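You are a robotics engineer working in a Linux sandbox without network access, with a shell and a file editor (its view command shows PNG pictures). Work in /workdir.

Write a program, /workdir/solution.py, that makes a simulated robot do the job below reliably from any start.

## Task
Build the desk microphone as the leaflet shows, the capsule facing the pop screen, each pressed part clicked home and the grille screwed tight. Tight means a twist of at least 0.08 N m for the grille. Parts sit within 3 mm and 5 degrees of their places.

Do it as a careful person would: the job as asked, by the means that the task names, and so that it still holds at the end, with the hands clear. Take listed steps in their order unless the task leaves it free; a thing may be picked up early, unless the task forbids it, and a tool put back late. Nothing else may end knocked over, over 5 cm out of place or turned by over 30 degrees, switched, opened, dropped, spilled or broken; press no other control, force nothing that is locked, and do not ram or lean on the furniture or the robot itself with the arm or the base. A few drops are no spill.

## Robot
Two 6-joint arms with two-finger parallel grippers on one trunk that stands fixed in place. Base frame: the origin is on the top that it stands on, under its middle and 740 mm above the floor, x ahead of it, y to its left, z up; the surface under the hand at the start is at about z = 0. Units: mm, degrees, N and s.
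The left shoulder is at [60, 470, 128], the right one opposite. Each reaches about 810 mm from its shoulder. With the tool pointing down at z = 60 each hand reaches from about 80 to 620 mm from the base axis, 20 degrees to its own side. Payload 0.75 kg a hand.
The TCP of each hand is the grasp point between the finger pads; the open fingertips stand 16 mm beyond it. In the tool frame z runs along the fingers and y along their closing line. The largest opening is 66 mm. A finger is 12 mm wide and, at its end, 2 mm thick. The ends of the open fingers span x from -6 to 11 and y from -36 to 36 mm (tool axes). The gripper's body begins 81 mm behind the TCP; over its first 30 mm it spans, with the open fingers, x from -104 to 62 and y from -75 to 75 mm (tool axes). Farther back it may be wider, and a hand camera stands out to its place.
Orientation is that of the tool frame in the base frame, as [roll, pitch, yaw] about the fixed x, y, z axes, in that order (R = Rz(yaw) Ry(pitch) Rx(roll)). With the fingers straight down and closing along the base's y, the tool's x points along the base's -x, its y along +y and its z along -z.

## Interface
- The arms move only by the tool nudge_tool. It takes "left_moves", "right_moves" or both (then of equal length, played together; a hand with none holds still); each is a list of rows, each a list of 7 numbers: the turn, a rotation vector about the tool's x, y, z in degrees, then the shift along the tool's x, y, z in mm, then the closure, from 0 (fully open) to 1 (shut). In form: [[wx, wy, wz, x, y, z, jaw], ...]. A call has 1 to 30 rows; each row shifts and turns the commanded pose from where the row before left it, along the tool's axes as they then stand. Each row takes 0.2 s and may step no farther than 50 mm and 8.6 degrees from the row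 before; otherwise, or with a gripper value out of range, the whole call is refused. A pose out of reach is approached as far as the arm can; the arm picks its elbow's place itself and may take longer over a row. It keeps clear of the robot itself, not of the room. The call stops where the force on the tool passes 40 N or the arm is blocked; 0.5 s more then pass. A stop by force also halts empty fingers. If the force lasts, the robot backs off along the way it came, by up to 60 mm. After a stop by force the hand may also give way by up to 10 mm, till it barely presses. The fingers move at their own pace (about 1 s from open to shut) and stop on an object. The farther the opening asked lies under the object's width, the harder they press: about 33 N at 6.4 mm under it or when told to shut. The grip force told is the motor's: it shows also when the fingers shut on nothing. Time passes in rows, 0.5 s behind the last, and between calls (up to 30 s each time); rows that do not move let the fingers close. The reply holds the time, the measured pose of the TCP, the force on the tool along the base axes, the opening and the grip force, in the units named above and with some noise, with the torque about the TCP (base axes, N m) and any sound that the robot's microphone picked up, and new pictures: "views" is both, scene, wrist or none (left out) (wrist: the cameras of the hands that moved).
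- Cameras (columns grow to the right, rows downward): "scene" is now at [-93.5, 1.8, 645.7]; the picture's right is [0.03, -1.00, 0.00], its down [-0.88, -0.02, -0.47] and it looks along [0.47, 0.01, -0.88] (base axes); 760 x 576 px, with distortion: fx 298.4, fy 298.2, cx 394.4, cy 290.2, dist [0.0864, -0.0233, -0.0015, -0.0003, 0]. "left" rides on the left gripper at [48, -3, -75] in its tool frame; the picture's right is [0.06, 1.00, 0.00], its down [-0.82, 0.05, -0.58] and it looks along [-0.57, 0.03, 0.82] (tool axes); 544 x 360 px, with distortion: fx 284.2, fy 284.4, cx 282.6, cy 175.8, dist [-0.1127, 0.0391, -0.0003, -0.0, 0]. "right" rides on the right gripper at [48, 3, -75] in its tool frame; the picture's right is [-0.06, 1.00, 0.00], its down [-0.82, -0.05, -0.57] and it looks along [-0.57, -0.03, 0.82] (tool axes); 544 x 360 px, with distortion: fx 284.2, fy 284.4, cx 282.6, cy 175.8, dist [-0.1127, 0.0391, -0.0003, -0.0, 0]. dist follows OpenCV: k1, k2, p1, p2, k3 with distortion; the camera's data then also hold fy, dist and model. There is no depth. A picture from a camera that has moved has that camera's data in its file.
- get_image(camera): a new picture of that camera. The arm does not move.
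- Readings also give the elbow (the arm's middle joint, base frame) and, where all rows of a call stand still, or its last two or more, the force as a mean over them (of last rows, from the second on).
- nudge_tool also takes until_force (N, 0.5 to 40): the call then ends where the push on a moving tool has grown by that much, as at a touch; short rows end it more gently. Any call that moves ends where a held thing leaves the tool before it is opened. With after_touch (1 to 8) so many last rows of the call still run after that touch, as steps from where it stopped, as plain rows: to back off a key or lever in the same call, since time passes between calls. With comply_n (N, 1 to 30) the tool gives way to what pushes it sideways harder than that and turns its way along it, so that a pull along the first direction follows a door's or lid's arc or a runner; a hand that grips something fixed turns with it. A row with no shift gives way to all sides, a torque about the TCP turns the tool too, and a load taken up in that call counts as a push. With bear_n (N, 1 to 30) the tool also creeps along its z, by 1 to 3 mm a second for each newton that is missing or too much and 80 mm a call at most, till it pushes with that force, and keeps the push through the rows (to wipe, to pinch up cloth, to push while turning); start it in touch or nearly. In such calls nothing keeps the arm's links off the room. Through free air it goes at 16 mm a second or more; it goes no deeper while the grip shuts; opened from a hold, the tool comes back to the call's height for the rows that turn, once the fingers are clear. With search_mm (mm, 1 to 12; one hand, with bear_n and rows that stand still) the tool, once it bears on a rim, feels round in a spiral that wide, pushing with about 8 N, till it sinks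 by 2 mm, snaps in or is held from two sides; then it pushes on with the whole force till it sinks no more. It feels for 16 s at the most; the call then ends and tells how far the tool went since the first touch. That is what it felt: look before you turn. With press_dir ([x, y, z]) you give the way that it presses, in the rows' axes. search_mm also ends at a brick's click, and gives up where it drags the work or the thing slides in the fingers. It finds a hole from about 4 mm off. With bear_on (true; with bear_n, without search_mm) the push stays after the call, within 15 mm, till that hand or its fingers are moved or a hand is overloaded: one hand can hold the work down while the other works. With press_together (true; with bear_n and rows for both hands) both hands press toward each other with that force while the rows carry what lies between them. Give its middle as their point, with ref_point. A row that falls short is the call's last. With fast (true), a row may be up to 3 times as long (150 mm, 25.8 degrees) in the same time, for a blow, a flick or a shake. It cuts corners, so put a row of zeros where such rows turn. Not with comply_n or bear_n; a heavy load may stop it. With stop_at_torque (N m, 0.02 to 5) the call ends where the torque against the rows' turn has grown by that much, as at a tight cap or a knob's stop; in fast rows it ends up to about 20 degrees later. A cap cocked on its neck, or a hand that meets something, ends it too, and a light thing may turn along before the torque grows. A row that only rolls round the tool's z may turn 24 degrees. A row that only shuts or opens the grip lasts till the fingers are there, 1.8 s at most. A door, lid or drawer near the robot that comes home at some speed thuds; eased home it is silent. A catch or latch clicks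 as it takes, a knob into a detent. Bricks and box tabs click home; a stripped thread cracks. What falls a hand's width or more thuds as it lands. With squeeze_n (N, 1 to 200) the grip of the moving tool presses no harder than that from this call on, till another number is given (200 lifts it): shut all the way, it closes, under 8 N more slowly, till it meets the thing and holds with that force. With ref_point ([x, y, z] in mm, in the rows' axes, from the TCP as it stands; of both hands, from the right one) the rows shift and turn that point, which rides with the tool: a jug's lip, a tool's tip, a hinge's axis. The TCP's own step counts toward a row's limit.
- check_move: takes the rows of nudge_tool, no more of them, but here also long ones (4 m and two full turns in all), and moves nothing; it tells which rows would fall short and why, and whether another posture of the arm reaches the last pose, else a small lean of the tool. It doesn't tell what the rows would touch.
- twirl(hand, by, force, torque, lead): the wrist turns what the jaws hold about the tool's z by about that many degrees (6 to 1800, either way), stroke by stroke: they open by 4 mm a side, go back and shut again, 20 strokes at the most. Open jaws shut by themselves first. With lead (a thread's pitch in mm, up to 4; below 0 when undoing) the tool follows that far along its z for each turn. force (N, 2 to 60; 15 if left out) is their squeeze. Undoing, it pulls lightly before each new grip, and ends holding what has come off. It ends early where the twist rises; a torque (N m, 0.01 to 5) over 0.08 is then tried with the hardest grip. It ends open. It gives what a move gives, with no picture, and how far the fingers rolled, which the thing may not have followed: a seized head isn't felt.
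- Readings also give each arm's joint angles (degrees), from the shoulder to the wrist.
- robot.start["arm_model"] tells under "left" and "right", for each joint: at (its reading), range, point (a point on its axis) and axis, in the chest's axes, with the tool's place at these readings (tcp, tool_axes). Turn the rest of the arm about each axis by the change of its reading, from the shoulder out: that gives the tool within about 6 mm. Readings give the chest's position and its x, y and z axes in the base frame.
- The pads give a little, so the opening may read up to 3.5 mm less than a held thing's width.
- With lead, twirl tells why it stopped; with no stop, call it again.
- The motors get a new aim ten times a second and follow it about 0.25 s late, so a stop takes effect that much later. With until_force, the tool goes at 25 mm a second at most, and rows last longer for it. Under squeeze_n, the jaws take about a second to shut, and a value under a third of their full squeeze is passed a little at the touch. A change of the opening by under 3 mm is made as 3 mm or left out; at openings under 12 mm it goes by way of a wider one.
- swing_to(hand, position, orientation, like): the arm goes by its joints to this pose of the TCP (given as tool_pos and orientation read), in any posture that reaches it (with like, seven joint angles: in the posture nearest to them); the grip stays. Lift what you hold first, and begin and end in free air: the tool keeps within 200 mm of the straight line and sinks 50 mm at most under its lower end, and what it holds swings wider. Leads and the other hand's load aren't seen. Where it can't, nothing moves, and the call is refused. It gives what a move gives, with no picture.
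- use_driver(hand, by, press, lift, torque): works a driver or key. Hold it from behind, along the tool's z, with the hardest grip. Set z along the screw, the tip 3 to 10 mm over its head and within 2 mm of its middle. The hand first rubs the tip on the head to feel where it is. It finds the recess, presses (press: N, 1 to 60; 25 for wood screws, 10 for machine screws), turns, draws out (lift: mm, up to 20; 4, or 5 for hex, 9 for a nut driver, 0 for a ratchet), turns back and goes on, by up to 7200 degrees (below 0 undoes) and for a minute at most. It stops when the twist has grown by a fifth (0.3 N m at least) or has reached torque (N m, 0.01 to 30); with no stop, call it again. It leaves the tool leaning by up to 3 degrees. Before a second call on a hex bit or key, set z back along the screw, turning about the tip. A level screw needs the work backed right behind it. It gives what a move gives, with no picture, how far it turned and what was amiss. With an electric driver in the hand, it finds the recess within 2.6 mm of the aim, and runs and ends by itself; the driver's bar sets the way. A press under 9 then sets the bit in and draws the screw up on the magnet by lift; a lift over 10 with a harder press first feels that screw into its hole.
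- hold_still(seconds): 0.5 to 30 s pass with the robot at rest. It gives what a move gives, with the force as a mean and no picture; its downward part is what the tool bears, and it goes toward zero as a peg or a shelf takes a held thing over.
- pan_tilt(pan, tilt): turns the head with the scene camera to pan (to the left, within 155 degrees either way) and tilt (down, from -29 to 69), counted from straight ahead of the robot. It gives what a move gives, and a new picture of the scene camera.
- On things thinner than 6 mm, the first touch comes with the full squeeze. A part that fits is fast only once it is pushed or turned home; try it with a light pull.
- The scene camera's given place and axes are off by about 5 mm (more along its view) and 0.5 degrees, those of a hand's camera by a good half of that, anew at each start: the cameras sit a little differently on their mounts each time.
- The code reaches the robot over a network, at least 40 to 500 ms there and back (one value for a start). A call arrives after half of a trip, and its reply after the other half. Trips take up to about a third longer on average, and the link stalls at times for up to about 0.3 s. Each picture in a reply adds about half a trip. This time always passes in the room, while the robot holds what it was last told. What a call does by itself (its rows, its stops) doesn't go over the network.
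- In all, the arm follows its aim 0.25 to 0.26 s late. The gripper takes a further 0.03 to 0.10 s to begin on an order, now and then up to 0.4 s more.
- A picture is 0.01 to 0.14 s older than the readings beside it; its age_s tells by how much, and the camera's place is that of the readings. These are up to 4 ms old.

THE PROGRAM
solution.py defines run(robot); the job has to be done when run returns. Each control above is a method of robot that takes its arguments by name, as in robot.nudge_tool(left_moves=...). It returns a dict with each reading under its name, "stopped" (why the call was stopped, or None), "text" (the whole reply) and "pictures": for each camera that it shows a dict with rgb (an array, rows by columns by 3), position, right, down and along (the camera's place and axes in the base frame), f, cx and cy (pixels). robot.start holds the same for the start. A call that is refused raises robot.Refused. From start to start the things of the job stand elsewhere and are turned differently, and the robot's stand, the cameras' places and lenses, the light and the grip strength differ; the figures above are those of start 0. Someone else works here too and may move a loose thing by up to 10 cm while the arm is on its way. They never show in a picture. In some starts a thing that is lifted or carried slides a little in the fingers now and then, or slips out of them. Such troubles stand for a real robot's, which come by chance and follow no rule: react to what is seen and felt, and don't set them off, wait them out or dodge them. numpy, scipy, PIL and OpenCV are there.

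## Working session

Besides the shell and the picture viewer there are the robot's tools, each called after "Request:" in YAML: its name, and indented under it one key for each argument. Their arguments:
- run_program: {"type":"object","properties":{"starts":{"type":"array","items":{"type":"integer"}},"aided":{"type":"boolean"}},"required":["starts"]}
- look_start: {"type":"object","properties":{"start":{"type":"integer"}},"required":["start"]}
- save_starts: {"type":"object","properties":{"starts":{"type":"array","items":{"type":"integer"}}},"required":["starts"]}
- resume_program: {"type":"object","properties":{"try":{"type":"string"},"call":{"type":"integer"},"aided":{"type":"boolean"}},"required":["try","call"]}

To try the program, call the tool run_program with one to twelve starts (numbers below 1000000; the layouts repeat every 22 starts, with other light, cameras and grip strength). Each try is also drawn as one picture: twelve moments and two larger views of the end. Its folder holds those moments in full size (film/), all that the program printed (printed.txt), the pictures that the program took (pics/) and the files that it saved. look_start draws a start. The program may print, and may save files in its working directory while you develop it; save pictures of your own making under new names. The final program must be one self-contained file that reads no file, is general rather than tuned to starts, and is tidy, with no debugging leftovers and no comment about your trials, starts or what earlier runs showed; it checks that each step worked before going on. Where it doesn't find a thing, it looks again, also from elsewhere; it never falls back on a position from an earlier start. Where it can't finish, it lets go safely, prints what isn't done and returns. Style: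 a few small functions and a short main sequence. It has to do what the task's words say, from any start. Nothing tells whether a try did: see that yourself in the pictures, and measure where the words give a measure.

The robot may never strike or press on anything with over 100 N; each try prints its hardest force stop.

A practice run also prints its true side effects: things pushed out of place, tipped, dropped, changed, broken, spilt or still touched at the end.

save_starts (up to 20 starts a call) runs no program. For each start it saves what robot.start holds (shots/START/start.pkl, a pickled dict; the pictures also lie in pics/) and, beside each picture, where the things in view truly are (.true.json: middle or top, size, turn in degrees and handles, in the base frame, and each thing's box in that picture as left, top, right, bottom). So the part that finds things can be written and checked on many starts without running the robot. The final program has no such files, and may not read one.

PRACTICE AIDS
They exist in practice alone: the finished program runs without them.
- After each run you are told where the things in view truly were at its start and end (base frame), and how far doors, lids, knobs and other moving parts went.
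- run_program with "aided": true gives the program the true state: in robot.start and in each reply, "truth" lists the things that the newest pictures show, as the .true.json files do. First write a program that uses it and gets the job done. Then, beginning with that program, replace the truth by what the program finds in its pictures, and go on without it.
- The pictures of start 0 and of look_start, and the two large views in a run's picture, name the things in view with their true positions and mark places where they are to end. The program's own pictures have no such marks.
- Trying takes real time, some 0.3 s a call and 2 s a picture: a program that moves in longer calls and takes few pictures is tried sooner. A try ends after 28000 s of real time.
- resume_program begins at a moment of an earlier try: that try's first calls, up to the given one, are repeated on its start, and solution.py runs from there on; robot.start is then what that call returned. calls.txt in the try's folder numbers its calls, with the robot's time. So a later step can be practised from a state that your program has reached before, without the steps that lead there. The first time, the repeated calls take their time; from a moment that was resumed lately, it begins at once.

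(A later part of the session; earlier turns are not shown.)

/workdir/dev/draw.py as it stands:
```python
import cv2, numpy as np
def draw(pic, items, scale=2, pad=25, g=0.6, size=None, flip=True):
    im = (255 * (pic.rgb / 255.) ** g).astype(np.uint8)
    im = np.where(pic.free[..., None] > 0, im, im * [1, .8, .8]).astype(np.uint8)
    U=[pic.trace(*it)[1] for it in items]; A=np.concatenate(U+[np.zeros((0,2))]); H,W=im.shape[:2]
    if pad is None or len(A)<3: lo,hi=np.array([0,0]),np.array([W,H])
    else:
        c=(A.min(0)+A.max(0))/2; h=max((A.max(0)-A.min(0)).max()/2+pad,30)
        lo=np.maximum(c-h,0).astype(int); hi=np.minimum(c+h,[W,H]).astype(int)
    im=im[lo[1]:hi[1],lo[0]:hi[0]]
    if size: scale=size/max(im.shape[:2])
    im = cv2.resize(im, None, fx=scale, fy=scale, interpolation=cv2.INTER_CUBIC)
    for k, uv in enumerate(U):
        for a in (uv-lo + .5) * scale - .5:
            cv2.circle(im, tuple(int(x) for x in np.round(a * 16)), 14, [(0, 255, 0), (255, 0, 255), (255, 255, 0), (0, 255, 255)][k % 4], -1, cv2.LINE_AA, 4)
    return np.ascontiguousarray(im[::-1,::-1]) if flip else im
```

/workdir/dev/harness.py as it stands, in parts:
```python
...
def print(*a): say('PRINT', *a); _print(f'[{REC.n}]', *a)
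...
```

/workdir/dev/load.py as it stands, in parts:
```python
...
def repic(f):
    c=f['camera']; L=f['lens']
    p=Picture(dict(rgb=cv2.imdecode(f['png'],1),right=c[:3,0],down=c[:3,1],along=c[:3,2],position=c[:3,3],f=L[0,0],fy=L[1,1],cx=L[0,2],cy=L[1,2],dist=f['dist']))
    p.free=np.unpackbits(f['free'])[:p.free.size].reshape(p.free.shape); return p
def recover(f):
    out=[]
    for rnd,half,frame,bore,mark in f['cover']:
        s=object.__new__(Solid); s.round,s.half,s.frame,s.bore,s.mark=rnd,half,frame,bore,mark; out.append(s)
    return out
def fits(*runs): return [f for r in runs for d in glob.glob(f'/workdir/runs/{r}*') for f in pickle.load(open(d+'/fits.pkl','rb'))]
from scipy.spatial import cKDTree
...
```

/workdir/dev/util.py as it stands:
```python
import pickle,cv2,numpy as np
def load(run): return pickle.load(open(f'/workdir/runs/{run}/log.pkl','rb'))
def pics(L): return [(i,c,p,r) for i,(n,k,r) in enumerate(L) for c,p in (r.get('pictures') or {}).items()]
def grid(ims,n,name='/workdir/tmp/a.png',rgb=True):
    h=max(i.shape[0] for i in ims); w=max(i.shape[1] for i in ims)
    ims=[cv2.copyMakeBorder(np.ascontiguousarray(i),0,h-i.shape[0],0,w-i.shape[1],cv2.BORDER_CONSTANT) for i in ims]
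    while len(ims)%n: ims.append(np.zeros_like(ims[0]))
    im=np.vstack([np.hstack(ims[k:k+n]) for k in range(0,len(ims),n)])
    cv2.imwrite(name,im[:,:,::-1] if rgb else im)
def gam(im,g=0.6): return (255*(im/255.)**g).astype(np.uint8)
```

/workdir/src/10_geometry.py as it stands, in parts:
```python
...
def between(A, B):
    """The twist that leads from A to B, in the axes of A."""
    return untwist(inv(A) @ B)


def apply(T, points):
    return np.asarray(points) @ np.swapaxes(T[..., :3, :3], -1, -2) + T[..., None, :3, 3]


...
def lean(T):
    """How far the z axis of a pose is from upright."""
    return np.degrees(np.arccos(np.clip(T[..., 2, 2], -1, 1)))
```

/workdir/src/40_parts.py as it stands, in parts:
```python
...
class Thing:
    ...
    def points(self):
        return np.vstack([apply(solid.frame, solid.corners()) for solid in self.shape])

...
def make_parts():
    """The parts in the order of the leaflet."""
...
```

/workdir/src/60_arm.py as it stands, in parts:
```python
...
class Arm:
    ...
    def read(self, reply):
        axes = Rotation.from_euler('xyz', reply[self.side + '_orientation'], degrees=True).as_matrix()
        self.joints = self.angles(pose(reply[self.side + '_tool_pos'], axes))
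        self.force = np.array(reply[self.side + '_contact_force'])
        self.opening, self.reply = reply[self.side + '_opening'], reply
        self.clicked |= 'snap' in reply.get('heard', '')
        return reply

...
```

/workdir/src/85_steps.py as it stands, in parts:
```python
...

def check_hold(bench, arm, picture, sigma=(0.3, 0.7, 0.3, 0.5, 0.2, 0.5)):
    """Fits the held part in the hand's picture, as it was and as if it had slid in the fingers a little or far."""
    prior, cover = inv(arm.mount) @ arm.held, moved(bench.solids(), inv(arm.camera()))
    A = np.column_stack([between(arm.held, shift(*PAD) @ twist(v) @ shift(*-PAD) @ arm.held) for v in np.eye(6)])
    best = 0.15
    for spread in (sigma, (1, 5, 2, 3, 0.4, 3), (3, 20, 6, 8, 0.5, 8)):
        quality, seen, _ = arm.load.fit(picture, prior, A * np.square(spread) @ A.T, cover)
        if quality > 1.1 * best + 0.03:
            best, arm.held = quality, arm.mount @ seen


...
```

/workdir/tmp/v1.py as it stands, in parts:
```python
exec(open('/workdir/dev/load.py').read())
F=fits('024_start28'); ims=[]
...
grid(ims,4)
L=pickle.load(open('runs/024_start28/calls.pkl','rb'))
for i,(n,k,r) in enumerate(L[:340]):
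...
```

View /workdir/tmp/a.png

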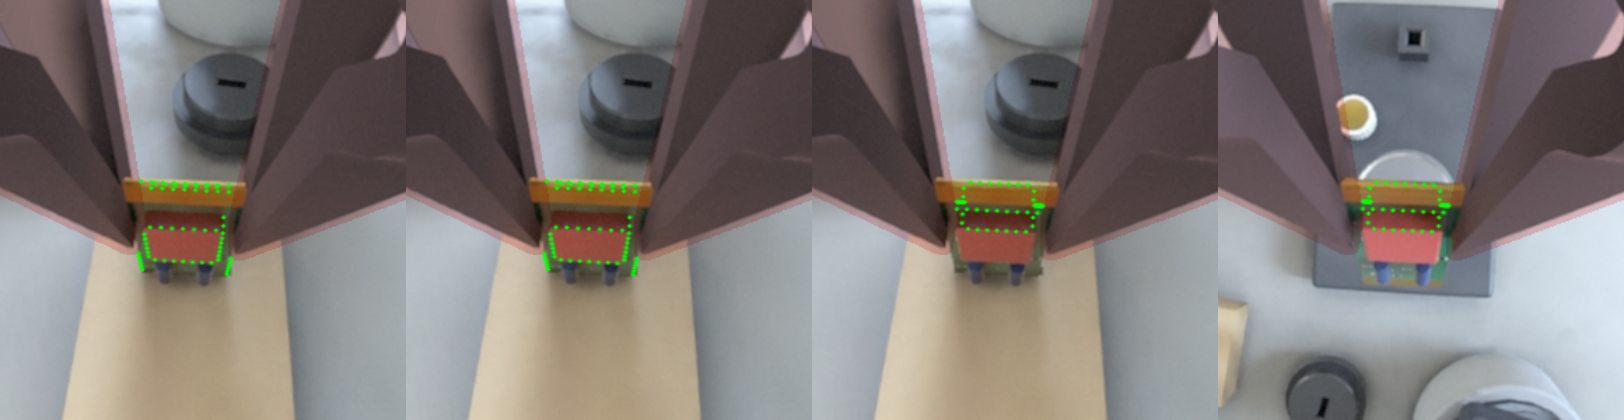

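```bash
cd /workdir; cat > tmp/d3.py <<'E'
exec(open('/workdir/dev/load.py').read())
P={p.name:p for p in make_parts()}
for d in sorted(glob.glob('/workdir/runs/02[234]*')):
    F=pickle.load(open(d+'/fits.pkl','rb')); L=pickle.load(open(d+'/calls.pkl','rb')); k=0
    while k<len(F)-2:
        if F[k]['fn']!='check_hold': k+=1; continue
        G=F[k:k+3]; k+=3; q=[g['out'][0] for g in G]; best=.15; lvl=-1
        for i in range(3):
            if q[i]>1.1*best+.03: best=q[i]; lvl=i
        dv=between(G[0]['prior'],G[lvl]['out'][1]); part=P[G[0]['name']]
        if lvl==2 or lvl==1 and (abs(dv[:3]).max()>3 or abs(dv[3:]).max()>3):
            t={t['name']:t for t in L[G[0]['n']-1][2].get('truth') or []}.get(part.name); e=[]
            for g in (G[0],G[lvl]):
                W=g['camera']@g['out'][1]; p=apply(W,part.points())
                e.append(f"{np.linalg.norm((p.min(0)+p.max(0))/2-t['centre']):.0f}mm/{abs(lean(W)-t['tilt']):.0f}" if t else '?')
            print(d[-9:].replace('_start','_'),k-3,part.name.split()[-1],lvl,np.round(q,2),dv.round().astype(int),*e)
E
python3 tmp/d3.py
```

```text
22_0 8 knob 2 [0.4  0.52 0.6 ] [ 0  1  0  0 -1  2] 8mm/0 7mm/1
22_0 144 deck 2 [0.49 0.54 0.61] [0 0 2 0 0 0] 4mm/0 4mm/0
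22_0 152 deck 2 [0.42 0.5  0.55] [ 1  0 -3  0  0  1] 5mm/1 5mm/0
2_10 11 knob 2 [0.43 0.48 0.52] [0 0 0 2 1 2] 2mm/1 2mm/0
2_10 178 deck 2 [0.48 0.49 0.6 ] [ 0  0 -6  1  0  1] 4mm/0 4mm/0
2_10 189 deck 2 [0.52 0.57 0.63] [ 0  0 -4  1  1  0] 2mm/0 2mm/1
22_4 50 damper 2 [0.09 0.53 0.66] [-1 -1  0  0  0 -9] 8mm/0 2mm/1
22_4 66 cup 2 [0.41 0.42 0.53] [0 0 5 0 0 1] 3mm/0 3mm/0
3_23 10 knob 2 [0.48 0.52 0.59] [ 0  0  0  0 -1  2] 3mm/0 3mm/0
3_23 87 board 2 [0.51 0.51 0.59] [26 -2 -1  3 26  2] 6mm/0 14mm/26
3_23 98 board 1 [0.12 0.6  0.67] [ -6   0   1   0 -16  -1] 23mm/46 16mm/42
3_23 182 capsule 2 [0.51 0.58 0.59] [ 0 -1 -1 -1  0  0] 3mm/0 3mm/1
3_24 38 tube 2 [0.56 0.63 0.66] [0 0 0 0 1 1] 5mm/0 6mm/1
3_24 46 damper 2 [0.57 0.64 0.66] [-2 -1  0  1 -1  0] 6mm/0 6mm/2
3_24 84 board 2 [0.52 0.52 0.62] [ 5 -1 -1  1  2  3] 4mm/0 5mm/5
3_25 8 knob 2 [0.49 0.56 0.57] [-1  0  0  0  0  1] 5mm/0 5mm/1
3_25 46 damper 2 [0.56 0.63 0.67] [-2  0  0  0 -2 -1] 5mm/0 5mm/2
3_25 87 board 1 [0.39 0.63 0.61] [ 3  0  0  0  1 -1] 6mm/0 6mm/3
3_25 157 deck 2 [0.38 0.4  0.49] [-1  0  5  0  0  0] 6mm/0 6mm/1
3_25 168 deck 2 [0.49 0.56 0.6 ] [-1 -1  2  0  0  0] 6mm/1 6mm/1
3_27 157 deck 2 [0.4  0.41 0.53] [ 0  0 -9  0  0  0] 4mm/0 4mm/0
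3_27 168 deck 2 [0.49 0.55 0.6 ] [ 0  1 -2  0  0  0] 2mm/0 2mm/1
3_28 38 tube 2 [0.46 0.52 0.55] [ 0  0  0  0 -1  1] 3mm/0 3mm/0
3_28 49 damper 2 [0.53 0.61 0.62] [ 1  0  0  0  1 -1] 2mm/1 3mm/1
3_28 91 board 2 [0.5  0.56 0.61] [11  1  0 -1 10  0] 3mm/1 5mm/10
3_33 8 knob 2 [0.51 0.59 0.6 ] [-1  1  0  0  0  1] 3mm/0 3mm/1
3_33 49 damper 2 [0.57 0.65 0.67] [-1  0  0  0 -1 -1] 3mm/0 4mm/1
3_33 87 board 1 [0.33 0.55 0.6 ] [ 4 -1 -1  0  2 -2] 3mm/0 2mm/3
3_33 95 board 2 [0.46 0.5  0.58] [10 -1  0  1  7  0] 2mm/5 1mm/4
3_33 99 board 1 [0.45 0.57 0.62] [-5  0  0  0 -4  2] 1mm/16 3mm/11
3_33 103 board 2 [0.49 0.55 0.59] [-2  0  0  0 -1 -1] 4mm/10 3mm/9
3_33 187 board 1 [0.52 0.6  0.63] [-4  0  0  0 -3  0] 2mm/11 2mm/7
3_33 203 board 2 [0.5  0.57 0.58] [ 0  0  0  0  0 -1] 3mm/7 2mm/6
3_34 87 board 2 [0.55 0.6  0.66] [-1  0 -1  0 -2  1] 2mm/1 1mm/2
3_34 131 board 1 [0.52 0.62 0.54] [-3  0  0  0 -4  1] 1mm/1 2mm/3
3_34 191 board 1 [0.53 0.64 0.49] [5 0 0 0 5 0] 2mm/2 2mm/3
3_34 244 deck 2 [0.47 0.49 0.55] [0 0 4 0 0 0] 3mm/0 3mm/0
3_35 38 tube 2 [0.51 0.59 0.59] [1 0 0 0 0 0] 5mm/0 5mm/1
4_14 87 board 2 [0.48 0.55 0.57] [0 0 0 0 0 1] 5mm/0 5mm/0
4_14 152 deck 2 [0.4  0.46 0.51] [2 1 2 0 0 0] 4mm/0 4mm/2
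4_15 204 screen 2 [0.32 0.32 0.5 ] [ 0 -1 -6  1  0  2] 6mm/1 5mm/0
4_15 215 screen 2 [0.47 0.5  0.55] [ 0  0 -1  0  1  1] 7mm/0 8mm/0
4_16 11 knob 2 [0.51 0.58 0.59] [-1  0  0  0  0  1] 1mm/0 1mm/0
4_16 49 damper 2 [0.58 0.65 0.67] [-2 -1  0  0 -1 -1] 1mm/0 1mm/2
4_16 223 screen 2 [0.46 0.53 0.54] [1 0 0 1 1 0] 2mm/0 2mm/0
4_17 164 capsule 1 [0.17 0.37 0.4 ] [ 0  1  1 -1  4 -3] 7mm/0 3mm/1
4_17 167 capsule 2 [0.31 0.37 0.41] [ 1 -1 -1  3  1  0] 3mm/1 3mm/0
4_17 172 capsule 2 [0.47 0.52 0.55] [ 1  0  0 -2  1  0] 2mm/0 3mm/0
4_17 175 capsule 2 [0.5  0.56 0.6 ] [-1  1  0  0 -1 -1] 3mm/0 2mm/0
4_18 191 capsule 2 [0.49 0.52 0.61] [ 6 -1  0  1  3  1] 2mm/6 2mm/0
4_18 241 screen 2 [0.43 0.49 0.54] [ 0  0 -1  0 -1  0] 3mm/0 3mm/1
4_21 46 damper 2 [0.53 0.6  0.63] [-2 -1  0  0  0 -1] 2mm/0 2mm/2
4_21 168 capsule 2 [0.42 0.5  0.59] [-2 -1  0 -1 -1  3] 4mm/0 7mm/1
4_21 187 grille 2 [0.39 0.45 0.47] [ 0 -1  0 -1  1  0] 3mm/0 3mm/1
4_26 8 knob 2 [0.52 0.58 0.61] [-1  0  0  0  0  1] 4mm/0 4mm/1
4_26 84 board 2 [0.6  0.65 0.69] [-3  0  0  0 -4 -2] 6mm/0 8mm/3
4_26 91 board 2 [0.44 0.48 0.52] [-6  1  0 -1 -7  2] 3mm/3 5mm/3
4_26 99 board 2 [0.56 0.61 0.65] [12  0  0  0  8  2] 5mm/6 4mm/5
4_26 208 deck 2 [0.46 0.53 0.54] [2 0 0 0 1 1] 1mm/1 1mm/0
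4_26 268 screen 2 [0.41 0.48 0.61] [ -7  -2   1   4 -12  -5] 6mm/0 7mm/8
4_26 271 screen 1 [0.13 0.56 0.64] [ 3 -2 -2  4  6  2] 4mm/10 4mm/6
4_26 275 screen 2 [0.14 0.47 0.57] [ 2 -4 -4  6  5  1] 4mm/8 4mm/5
4_26 279 screen 1 [0.12 0.54 0.6 ] [ 0 -2 -2  4  0 -2] 6mm/8 8mm/6
4_26 287 screen 1 [0.11 0.55 0.56] [ 0 -2 -1  3  0 -1] 7mm/10 9mm/9
4_26 291 screen 1 [0.49 0.64 0.64] [ 4  1 -1 -1  8  1] 8mm/12 6mm/8
4_26 295 screen 1 [0.2  0.58 0.67] [ 1 -2 -1  3  1  0] 8mm/9 8mm/7
4_26 299 screen 2 [0.56 0.6  0.67] [ 3  1 -1 -1  5 -1] 9mm/7 8mm/4
4_26 303 screen 2 [0.21 0.47 0.58] [ 2 -2 -3  4  4  0] 10mm/5 9mm/5
4_26 327 screen 2 [0.18 0.57 0.67] [ 6  4 -2 -6  8  0] 10mm/12 10mm/4
4_26 331 screen 2 [0.11 0.2  0.7 ] [  4   8   0 -14   6   0] 11mm/9 12mm/2
4_28 84 board 2 [0.55 0.58 0.65] [  0  31   0 -32   0   0] 6mm/0 16mm/31
4_29 92 board 2 [0.54 0.61 0.64] [ 0 -1  1  0  0  0] 8mm/0 8mm/1
4_29 170 capsule 2 [0.31 0.4  0.5 ] [ 9  4  1 -2  6 -1] 9mm/0 9mm/4
```

```bash
cd /workdir; python3 dev/brief.py 024_start26 10 26; cat > tmp/v1.py <<'E'
exec(open('/workdir/dev/load.py').read())
F=fits('024_start26'); ims=[]
for k in (264,268,270,271,272,333):
    f=F[k]; p=repic(f); ims.append(draw(p,[(make_parts()[10].shape,f['out'][1],recover(f))],size=None,scale=1,pad=None)); print(k,f['fn'],f['name'])
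grid(ims,3)
E
python3 tmp/v1.py
```

```text
[737 1243] ==== 10 pop screen
[737 1243] LOCATE pop screen
[740 1250] INSPECT pop screen
[744 1254] placed pop screen [ 178. -367. 6.] lean 0 miss 7
fit266 look screen 0.73 0.1 -0.0 -0.0 -0.1 -0.1 -0.2
[752 1254] plan 13.2 right w7 tip None tilt 45 45 [ 23. -3. 129. 13. 94. -162.] [ 89. 24. 88. 26. 25. -37.] to [ 47. 120. 125.]
[752 1254] PICK pop screen
fit267 look screen 0.62 0.0 0.1 -0.4 -1.3 -0.2 -0.2
[759 1281] grip 0 -> 5.8 33.5 /0.41 /0.48 /0.61
[761 1285] FIT_ON pop screen
fit271 chec screen 0.13 0.1 0.0 -0.0 -0.1 0.2 -0.0 /0.56 /0.64
fit274 look foot 0.52 0.1 0.0 -0.1 0.3 0.2 0.7
fit275 chec screen 0.14 0.0 0.0 0.0 -0.1 0.1 -0.1 /0.47 /0.57
fit278 look foot 0.47 0.0 0.1 -0.1 0.1 -0.2 -0.1
[768 1302] press 23.6 settled [-5.06 2.1 6.55][ 0.1 -0.8 1. ]
      (0.3,0.7)23.2/14 (0.3,0.7)22.8/14
fit279 chec screen 0.12 -0.0 0.0 0.0 -0.0 -0.1 -0.0 /0.54 /0.60
fit282 look foot 0.46 0.0 0.0 -0.0 -0.1 -0.1 -0.2
fit283 chec screen 0.53 0.1 -0.1 -0.0 0.2 0.1 0.1 /0.55 /0.61
fit286 look foot 0.45 0.0 0.0 -0.0 0.0 0.0 0.1
[780 1320] press 19.8 settled [-2.02 1.12 2.77][ 0.1 -0.5 -0. ]
      (0.3,0.8)19.4/12 (0.3,0.8)19.3/14
fit287 chec screen 0.11 -0.0 -0.0 0.0 0.0 0.0 -0.0 /0.55 /0.56
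fit290 look foot 0.45 0.0 0.0 -0.0 -0.1 0.0 0.1
fit291 chec screen 0.49 0.1 -0.1 -0.0 0.2 0.2 0.1 /0.64 /0.64
fit294 look foot 0.44 0.0 0.0 -0.0 -0.1 -0.0 -0.0
264 look foot
268 check_hold pop screen
270 check_hold pop screen
271 check_hold pop screen
272 check_hold pop screen
333 check_hold pop screen
```

View /workdir/tmp/a.png

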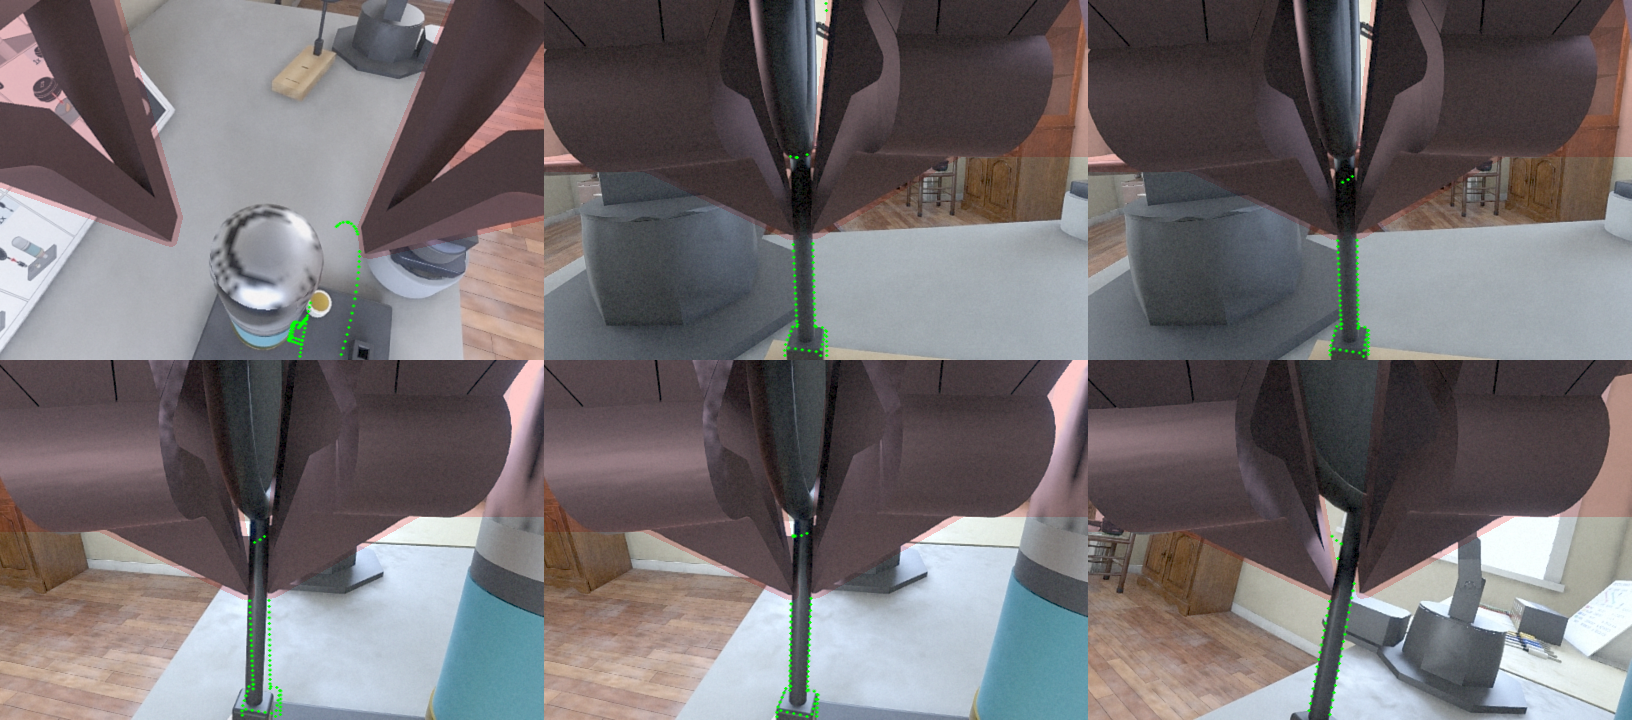

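```bash
cd /workdir; python3 - <<'E'
exec(open('/workdir/dev/load.py').read())
L=pickle.load(open('runs/024_start26/calls.pkl','rb')); last=None
for i,(n,k,r) in enumerate(L):
    for t in r.get('truth') or []:
        if t['name']=='parts rack' and (t['centre'],t['yaw'])!=last: last=t['centre'],t['yaw']; print(i+1,last,t['size'],end='; ')
a=cv2.imread(sorted(glob.glob('runs/024_start26/heads/*.jpg'))[-1]); cv2.imwrite('tmp/a.png',cv2.resize(a,None,fx=.6,fy=.6))
E
```

```text
1 ([197.0, -317.0, 10.0], -104.0) [150.0, 60.0, 20.0]; 258 ([197.0, -318.0, 10.0], -104.0) [150.0, 60.0, 20.0]; 761 ([189.0, -319.0, 23.0], -96.0) [150.0, 60.0, 20.0]; 762 ([190.0, -319.0, 24.0], -96.0) [150.0, 60.0, 20.0]; 763 ([89.0, 87.0, 50.0], 165.0) [150.0, 60.0, 20.0]; 764 ([89.0, 87.0, 50.0], 164.0) [150.0, 60.0, 20.0]; 765 ([86.0, 94.0, 49.0], 158.0) [150.0, 60.0, 20.0]; 766 ([86.0, 93.0, 49.0], 159.0) [150.0, 60.0, 20.0]; 768 ([87.0, 94.0, 48.0], 158.0) [150.0, 60.0, 20.0]; 774 ([87.0, 93.0, 48.0], 158.0) [150.0, 60.0, 20.0]; 776 ([87.0, 93.0, 49.0], 158.0) [150.0, 60.0, 20.0]; 777 ([89.0, 92.0, 49.0], 160.0) [150.0, 60.0, 20.0]; 778 ([89.0, 91.0, 49.0], 160.0) [150.0, 60.0, 20.0]; 779 ([90.0, 92.0, 49.0], 159.0) [150.0, 60.0, 20.0]; 780 ([91.0, 92.0, 49.0], 158.0) [150.0, 60.0, 20.0]; 783 ([92.0, 92.0, 49.0], 158.0) [150.0, 60.0, 20.0]; 786 ([92.0, 92.0, 50.0], 158.0) [150.0, 60.0, 20.0]; 787 ([93.0, 91.0, 50.0], 159.0) [150.0, 60.0, 20.0]; 788 ([93.0, 91.0, 51.0], 159.0) [150.0, 60.0, 20.0]; 789 ([91.0, 95.0, 49.0], 155.0) [150.0, 60.0, 20.0]; 790 ([90.0, 95.0, 49.0], 154.0) [150.0, 60.0, 20.0]; 791 ([90.0, 95.0, 48.0], 154.0) [150.0, 60.0, 20.0]; 792 ([91.0, 95.0, 48.0], 154.0) [150.0, 60.0, 20.0]; 794 ([91.0, 94.0, 48.0], 155.0) [150.0, 60.0, 20.0]; 795 ([91.0, 94.0, 49.0], 155.0) [150.0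, 60.0, 20.0]; 797 ([92.0, 93.0, 49.0], 156.0) [150.0, 60.0, 20.0]; 798 ([92.0, 94.0, 49.0], 155.0) [150.0, 60.0, 20.0]; 799 ([91.0, 97.0, 48.0], 152.0) [150.0, 60.0, 20.0]; 802 ([91.0, 96.0, 48.0], 152.0) [150.0, 60.0, 20.0]; 803 ([91.0, 96.0, 48.0], 153.0) [150.0, 60.0, 20.0]; 805 ([91.0, 95.0, 48.0], 153.0) [150.0, 60.0, 20.0]; 806 ([92.0, 95.0, 48.0], 153.0) [150.0, 60.0, 20.0]; 809 ([93.0, 95.0, 48.0], 152.0) [150.0, 60.0, 20.0]; 810 ([93.0, 94.0, 48.0], 153.0) [150.0, 60.0, 20.0]; 811 ([94.0, 94.0, 48.0], 153.0) [150.0, 60.0, 20.0]; 813 ([94.0, 95.0, 48.0], 152.0) [150.0, 60.0, 20.0]; 814 ([94.0, 94.0, 48.0], 153.0) [150.0, 60.0, 20.0]; 815 ([94.0, 95.0, 48.0], 152.0) [150.0, 60.0, 20.0]; 816 ([94.0, 94.0, 48.0], 153.0) [150.0, 60.0, 20.0]; 817 ([94.0, 95.0, 48.0], 152.0) [150.0, 60.0, 20.0]; 821 ([94.0, 95.0, 48.0], 153.0) [150.0, 60.0, 20.0]; 822 ([94.0, 94.0, 48.0], 152.0) [150.0, 60.0, 20.0]; 823 ([94.0, 94.0, 48.0], 153.0) [150.0, 60.0, 20.0]; 824 ([94.0, 94.0, 48.0], 152.0) [150.0, 60.0, 20.0]; 825 ([95.0, 94.0, 48.0], 153.0) [150.0, 60.0, 20.0]; 826 ([95.0, 93.0, 48.0], 153.0) [150.0, 60.0, 20.0]; 827 ([96.0, 92.0, 48.0], 155.0) [150.0, 60.0, 20.0]; 828 ([96.0, 92.0, 48.0], 154.0) [150.0, 60.0, 20.0]; 829 ([96.0, 92.0, 48.0], 155.0) [150.0, 60.0, 20.0]; 830 ([95.0, 93.0, 48.0], 154.0) [150.0, 60.0, 20.0]; 832 ([95.0, 92.0, 48.0], 155.0) [150.0, 60.0, 20.0]; 835 ([95.0, 93.0, 48.0], 155.0) [150.0, 60.0, 20.0]; 836 ([94.0, 93.0, 48.0], 155.0) [150.0, 60.0, 20.0]; 837 ([95.0, 93.0, 48.0], 155.0) [150.0, 60.0, 20.0]; 849 ([95.0, 92.0, 49.0], 156.0) [150.0, 60.0, 20.0]; 851 ([94.0, 93.0, 49.0], 155.0) [150.0, 60.0, 20.0]; 853 ([94.0, 93.0, 48.0], 155.0) [150.0, 60.0, 20.0]; 858 ([94.0, 93.0, 48.0], 156.0) [150.0, 60.0, 20.0]; 864 ([94.0, 93.0, 48.0], 155.0) [150.0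, 60.0, 20.0]; 866 ([104.0, 94.0, 48.0], 137.0) [150.0, 60.0, 20.0]; 867 ([104.0, 94.0, 48.0], 136.0) [150.0, 60.0, 20.0]; 868 ([103.0, 94.0, 48.0], 136.0) [150.0, 60.0, 20.0]; 870 ([102.0, 94.0, 48.0], 136.0) [150.0, 60.0, 20.0]; 871 ([101.0, 95.0, 48.0], 136.0) [150.0, 60.0, 20.0]; 872 ([100.0, 96.0, 48.0], 136.0) [150.0, 60.0, 20.0]; 873 ([97.0, 96.0, 48.0], 136.0) [150.0, 60.0, 20.0]; 874 ([98.0, 96.0, 48.0], 136.0) [150.0, 60.0, 20.0]; 875 ([98.0, 96.0, 48.0], 135.0) [150.0, 60.0, 20.0]; 878 ([98.0, 96.0, 48.0], 134.0) [150.0, 60.0, 20.0]; 879 ([99.0, 96.0, 48.0], 134.0) [150.0, 60.0, 20.0]; 886 ([99.0, 96.0, 48.0], 135.0) [150.0, 60.0, 20.0]; 892 ([99.0, 95.0, 48.0], 136.0) [150.0, 60.0, 20.0]; 894 ([301.0, -367.0, 212.0], 71.0) [150.0, 60.0, 20.0]; 895 ([221.0, -478.0, 275.0], 22.0) [150.0, 60.0, 20.0]; 896 ([219.0, -478.0, 272.0], 20.0) [150.0, 60.0, 20.0]; 897 ([234.0, -500.0, 10.0], 76.0) [150.0, 60.0, 20.0]; 
```

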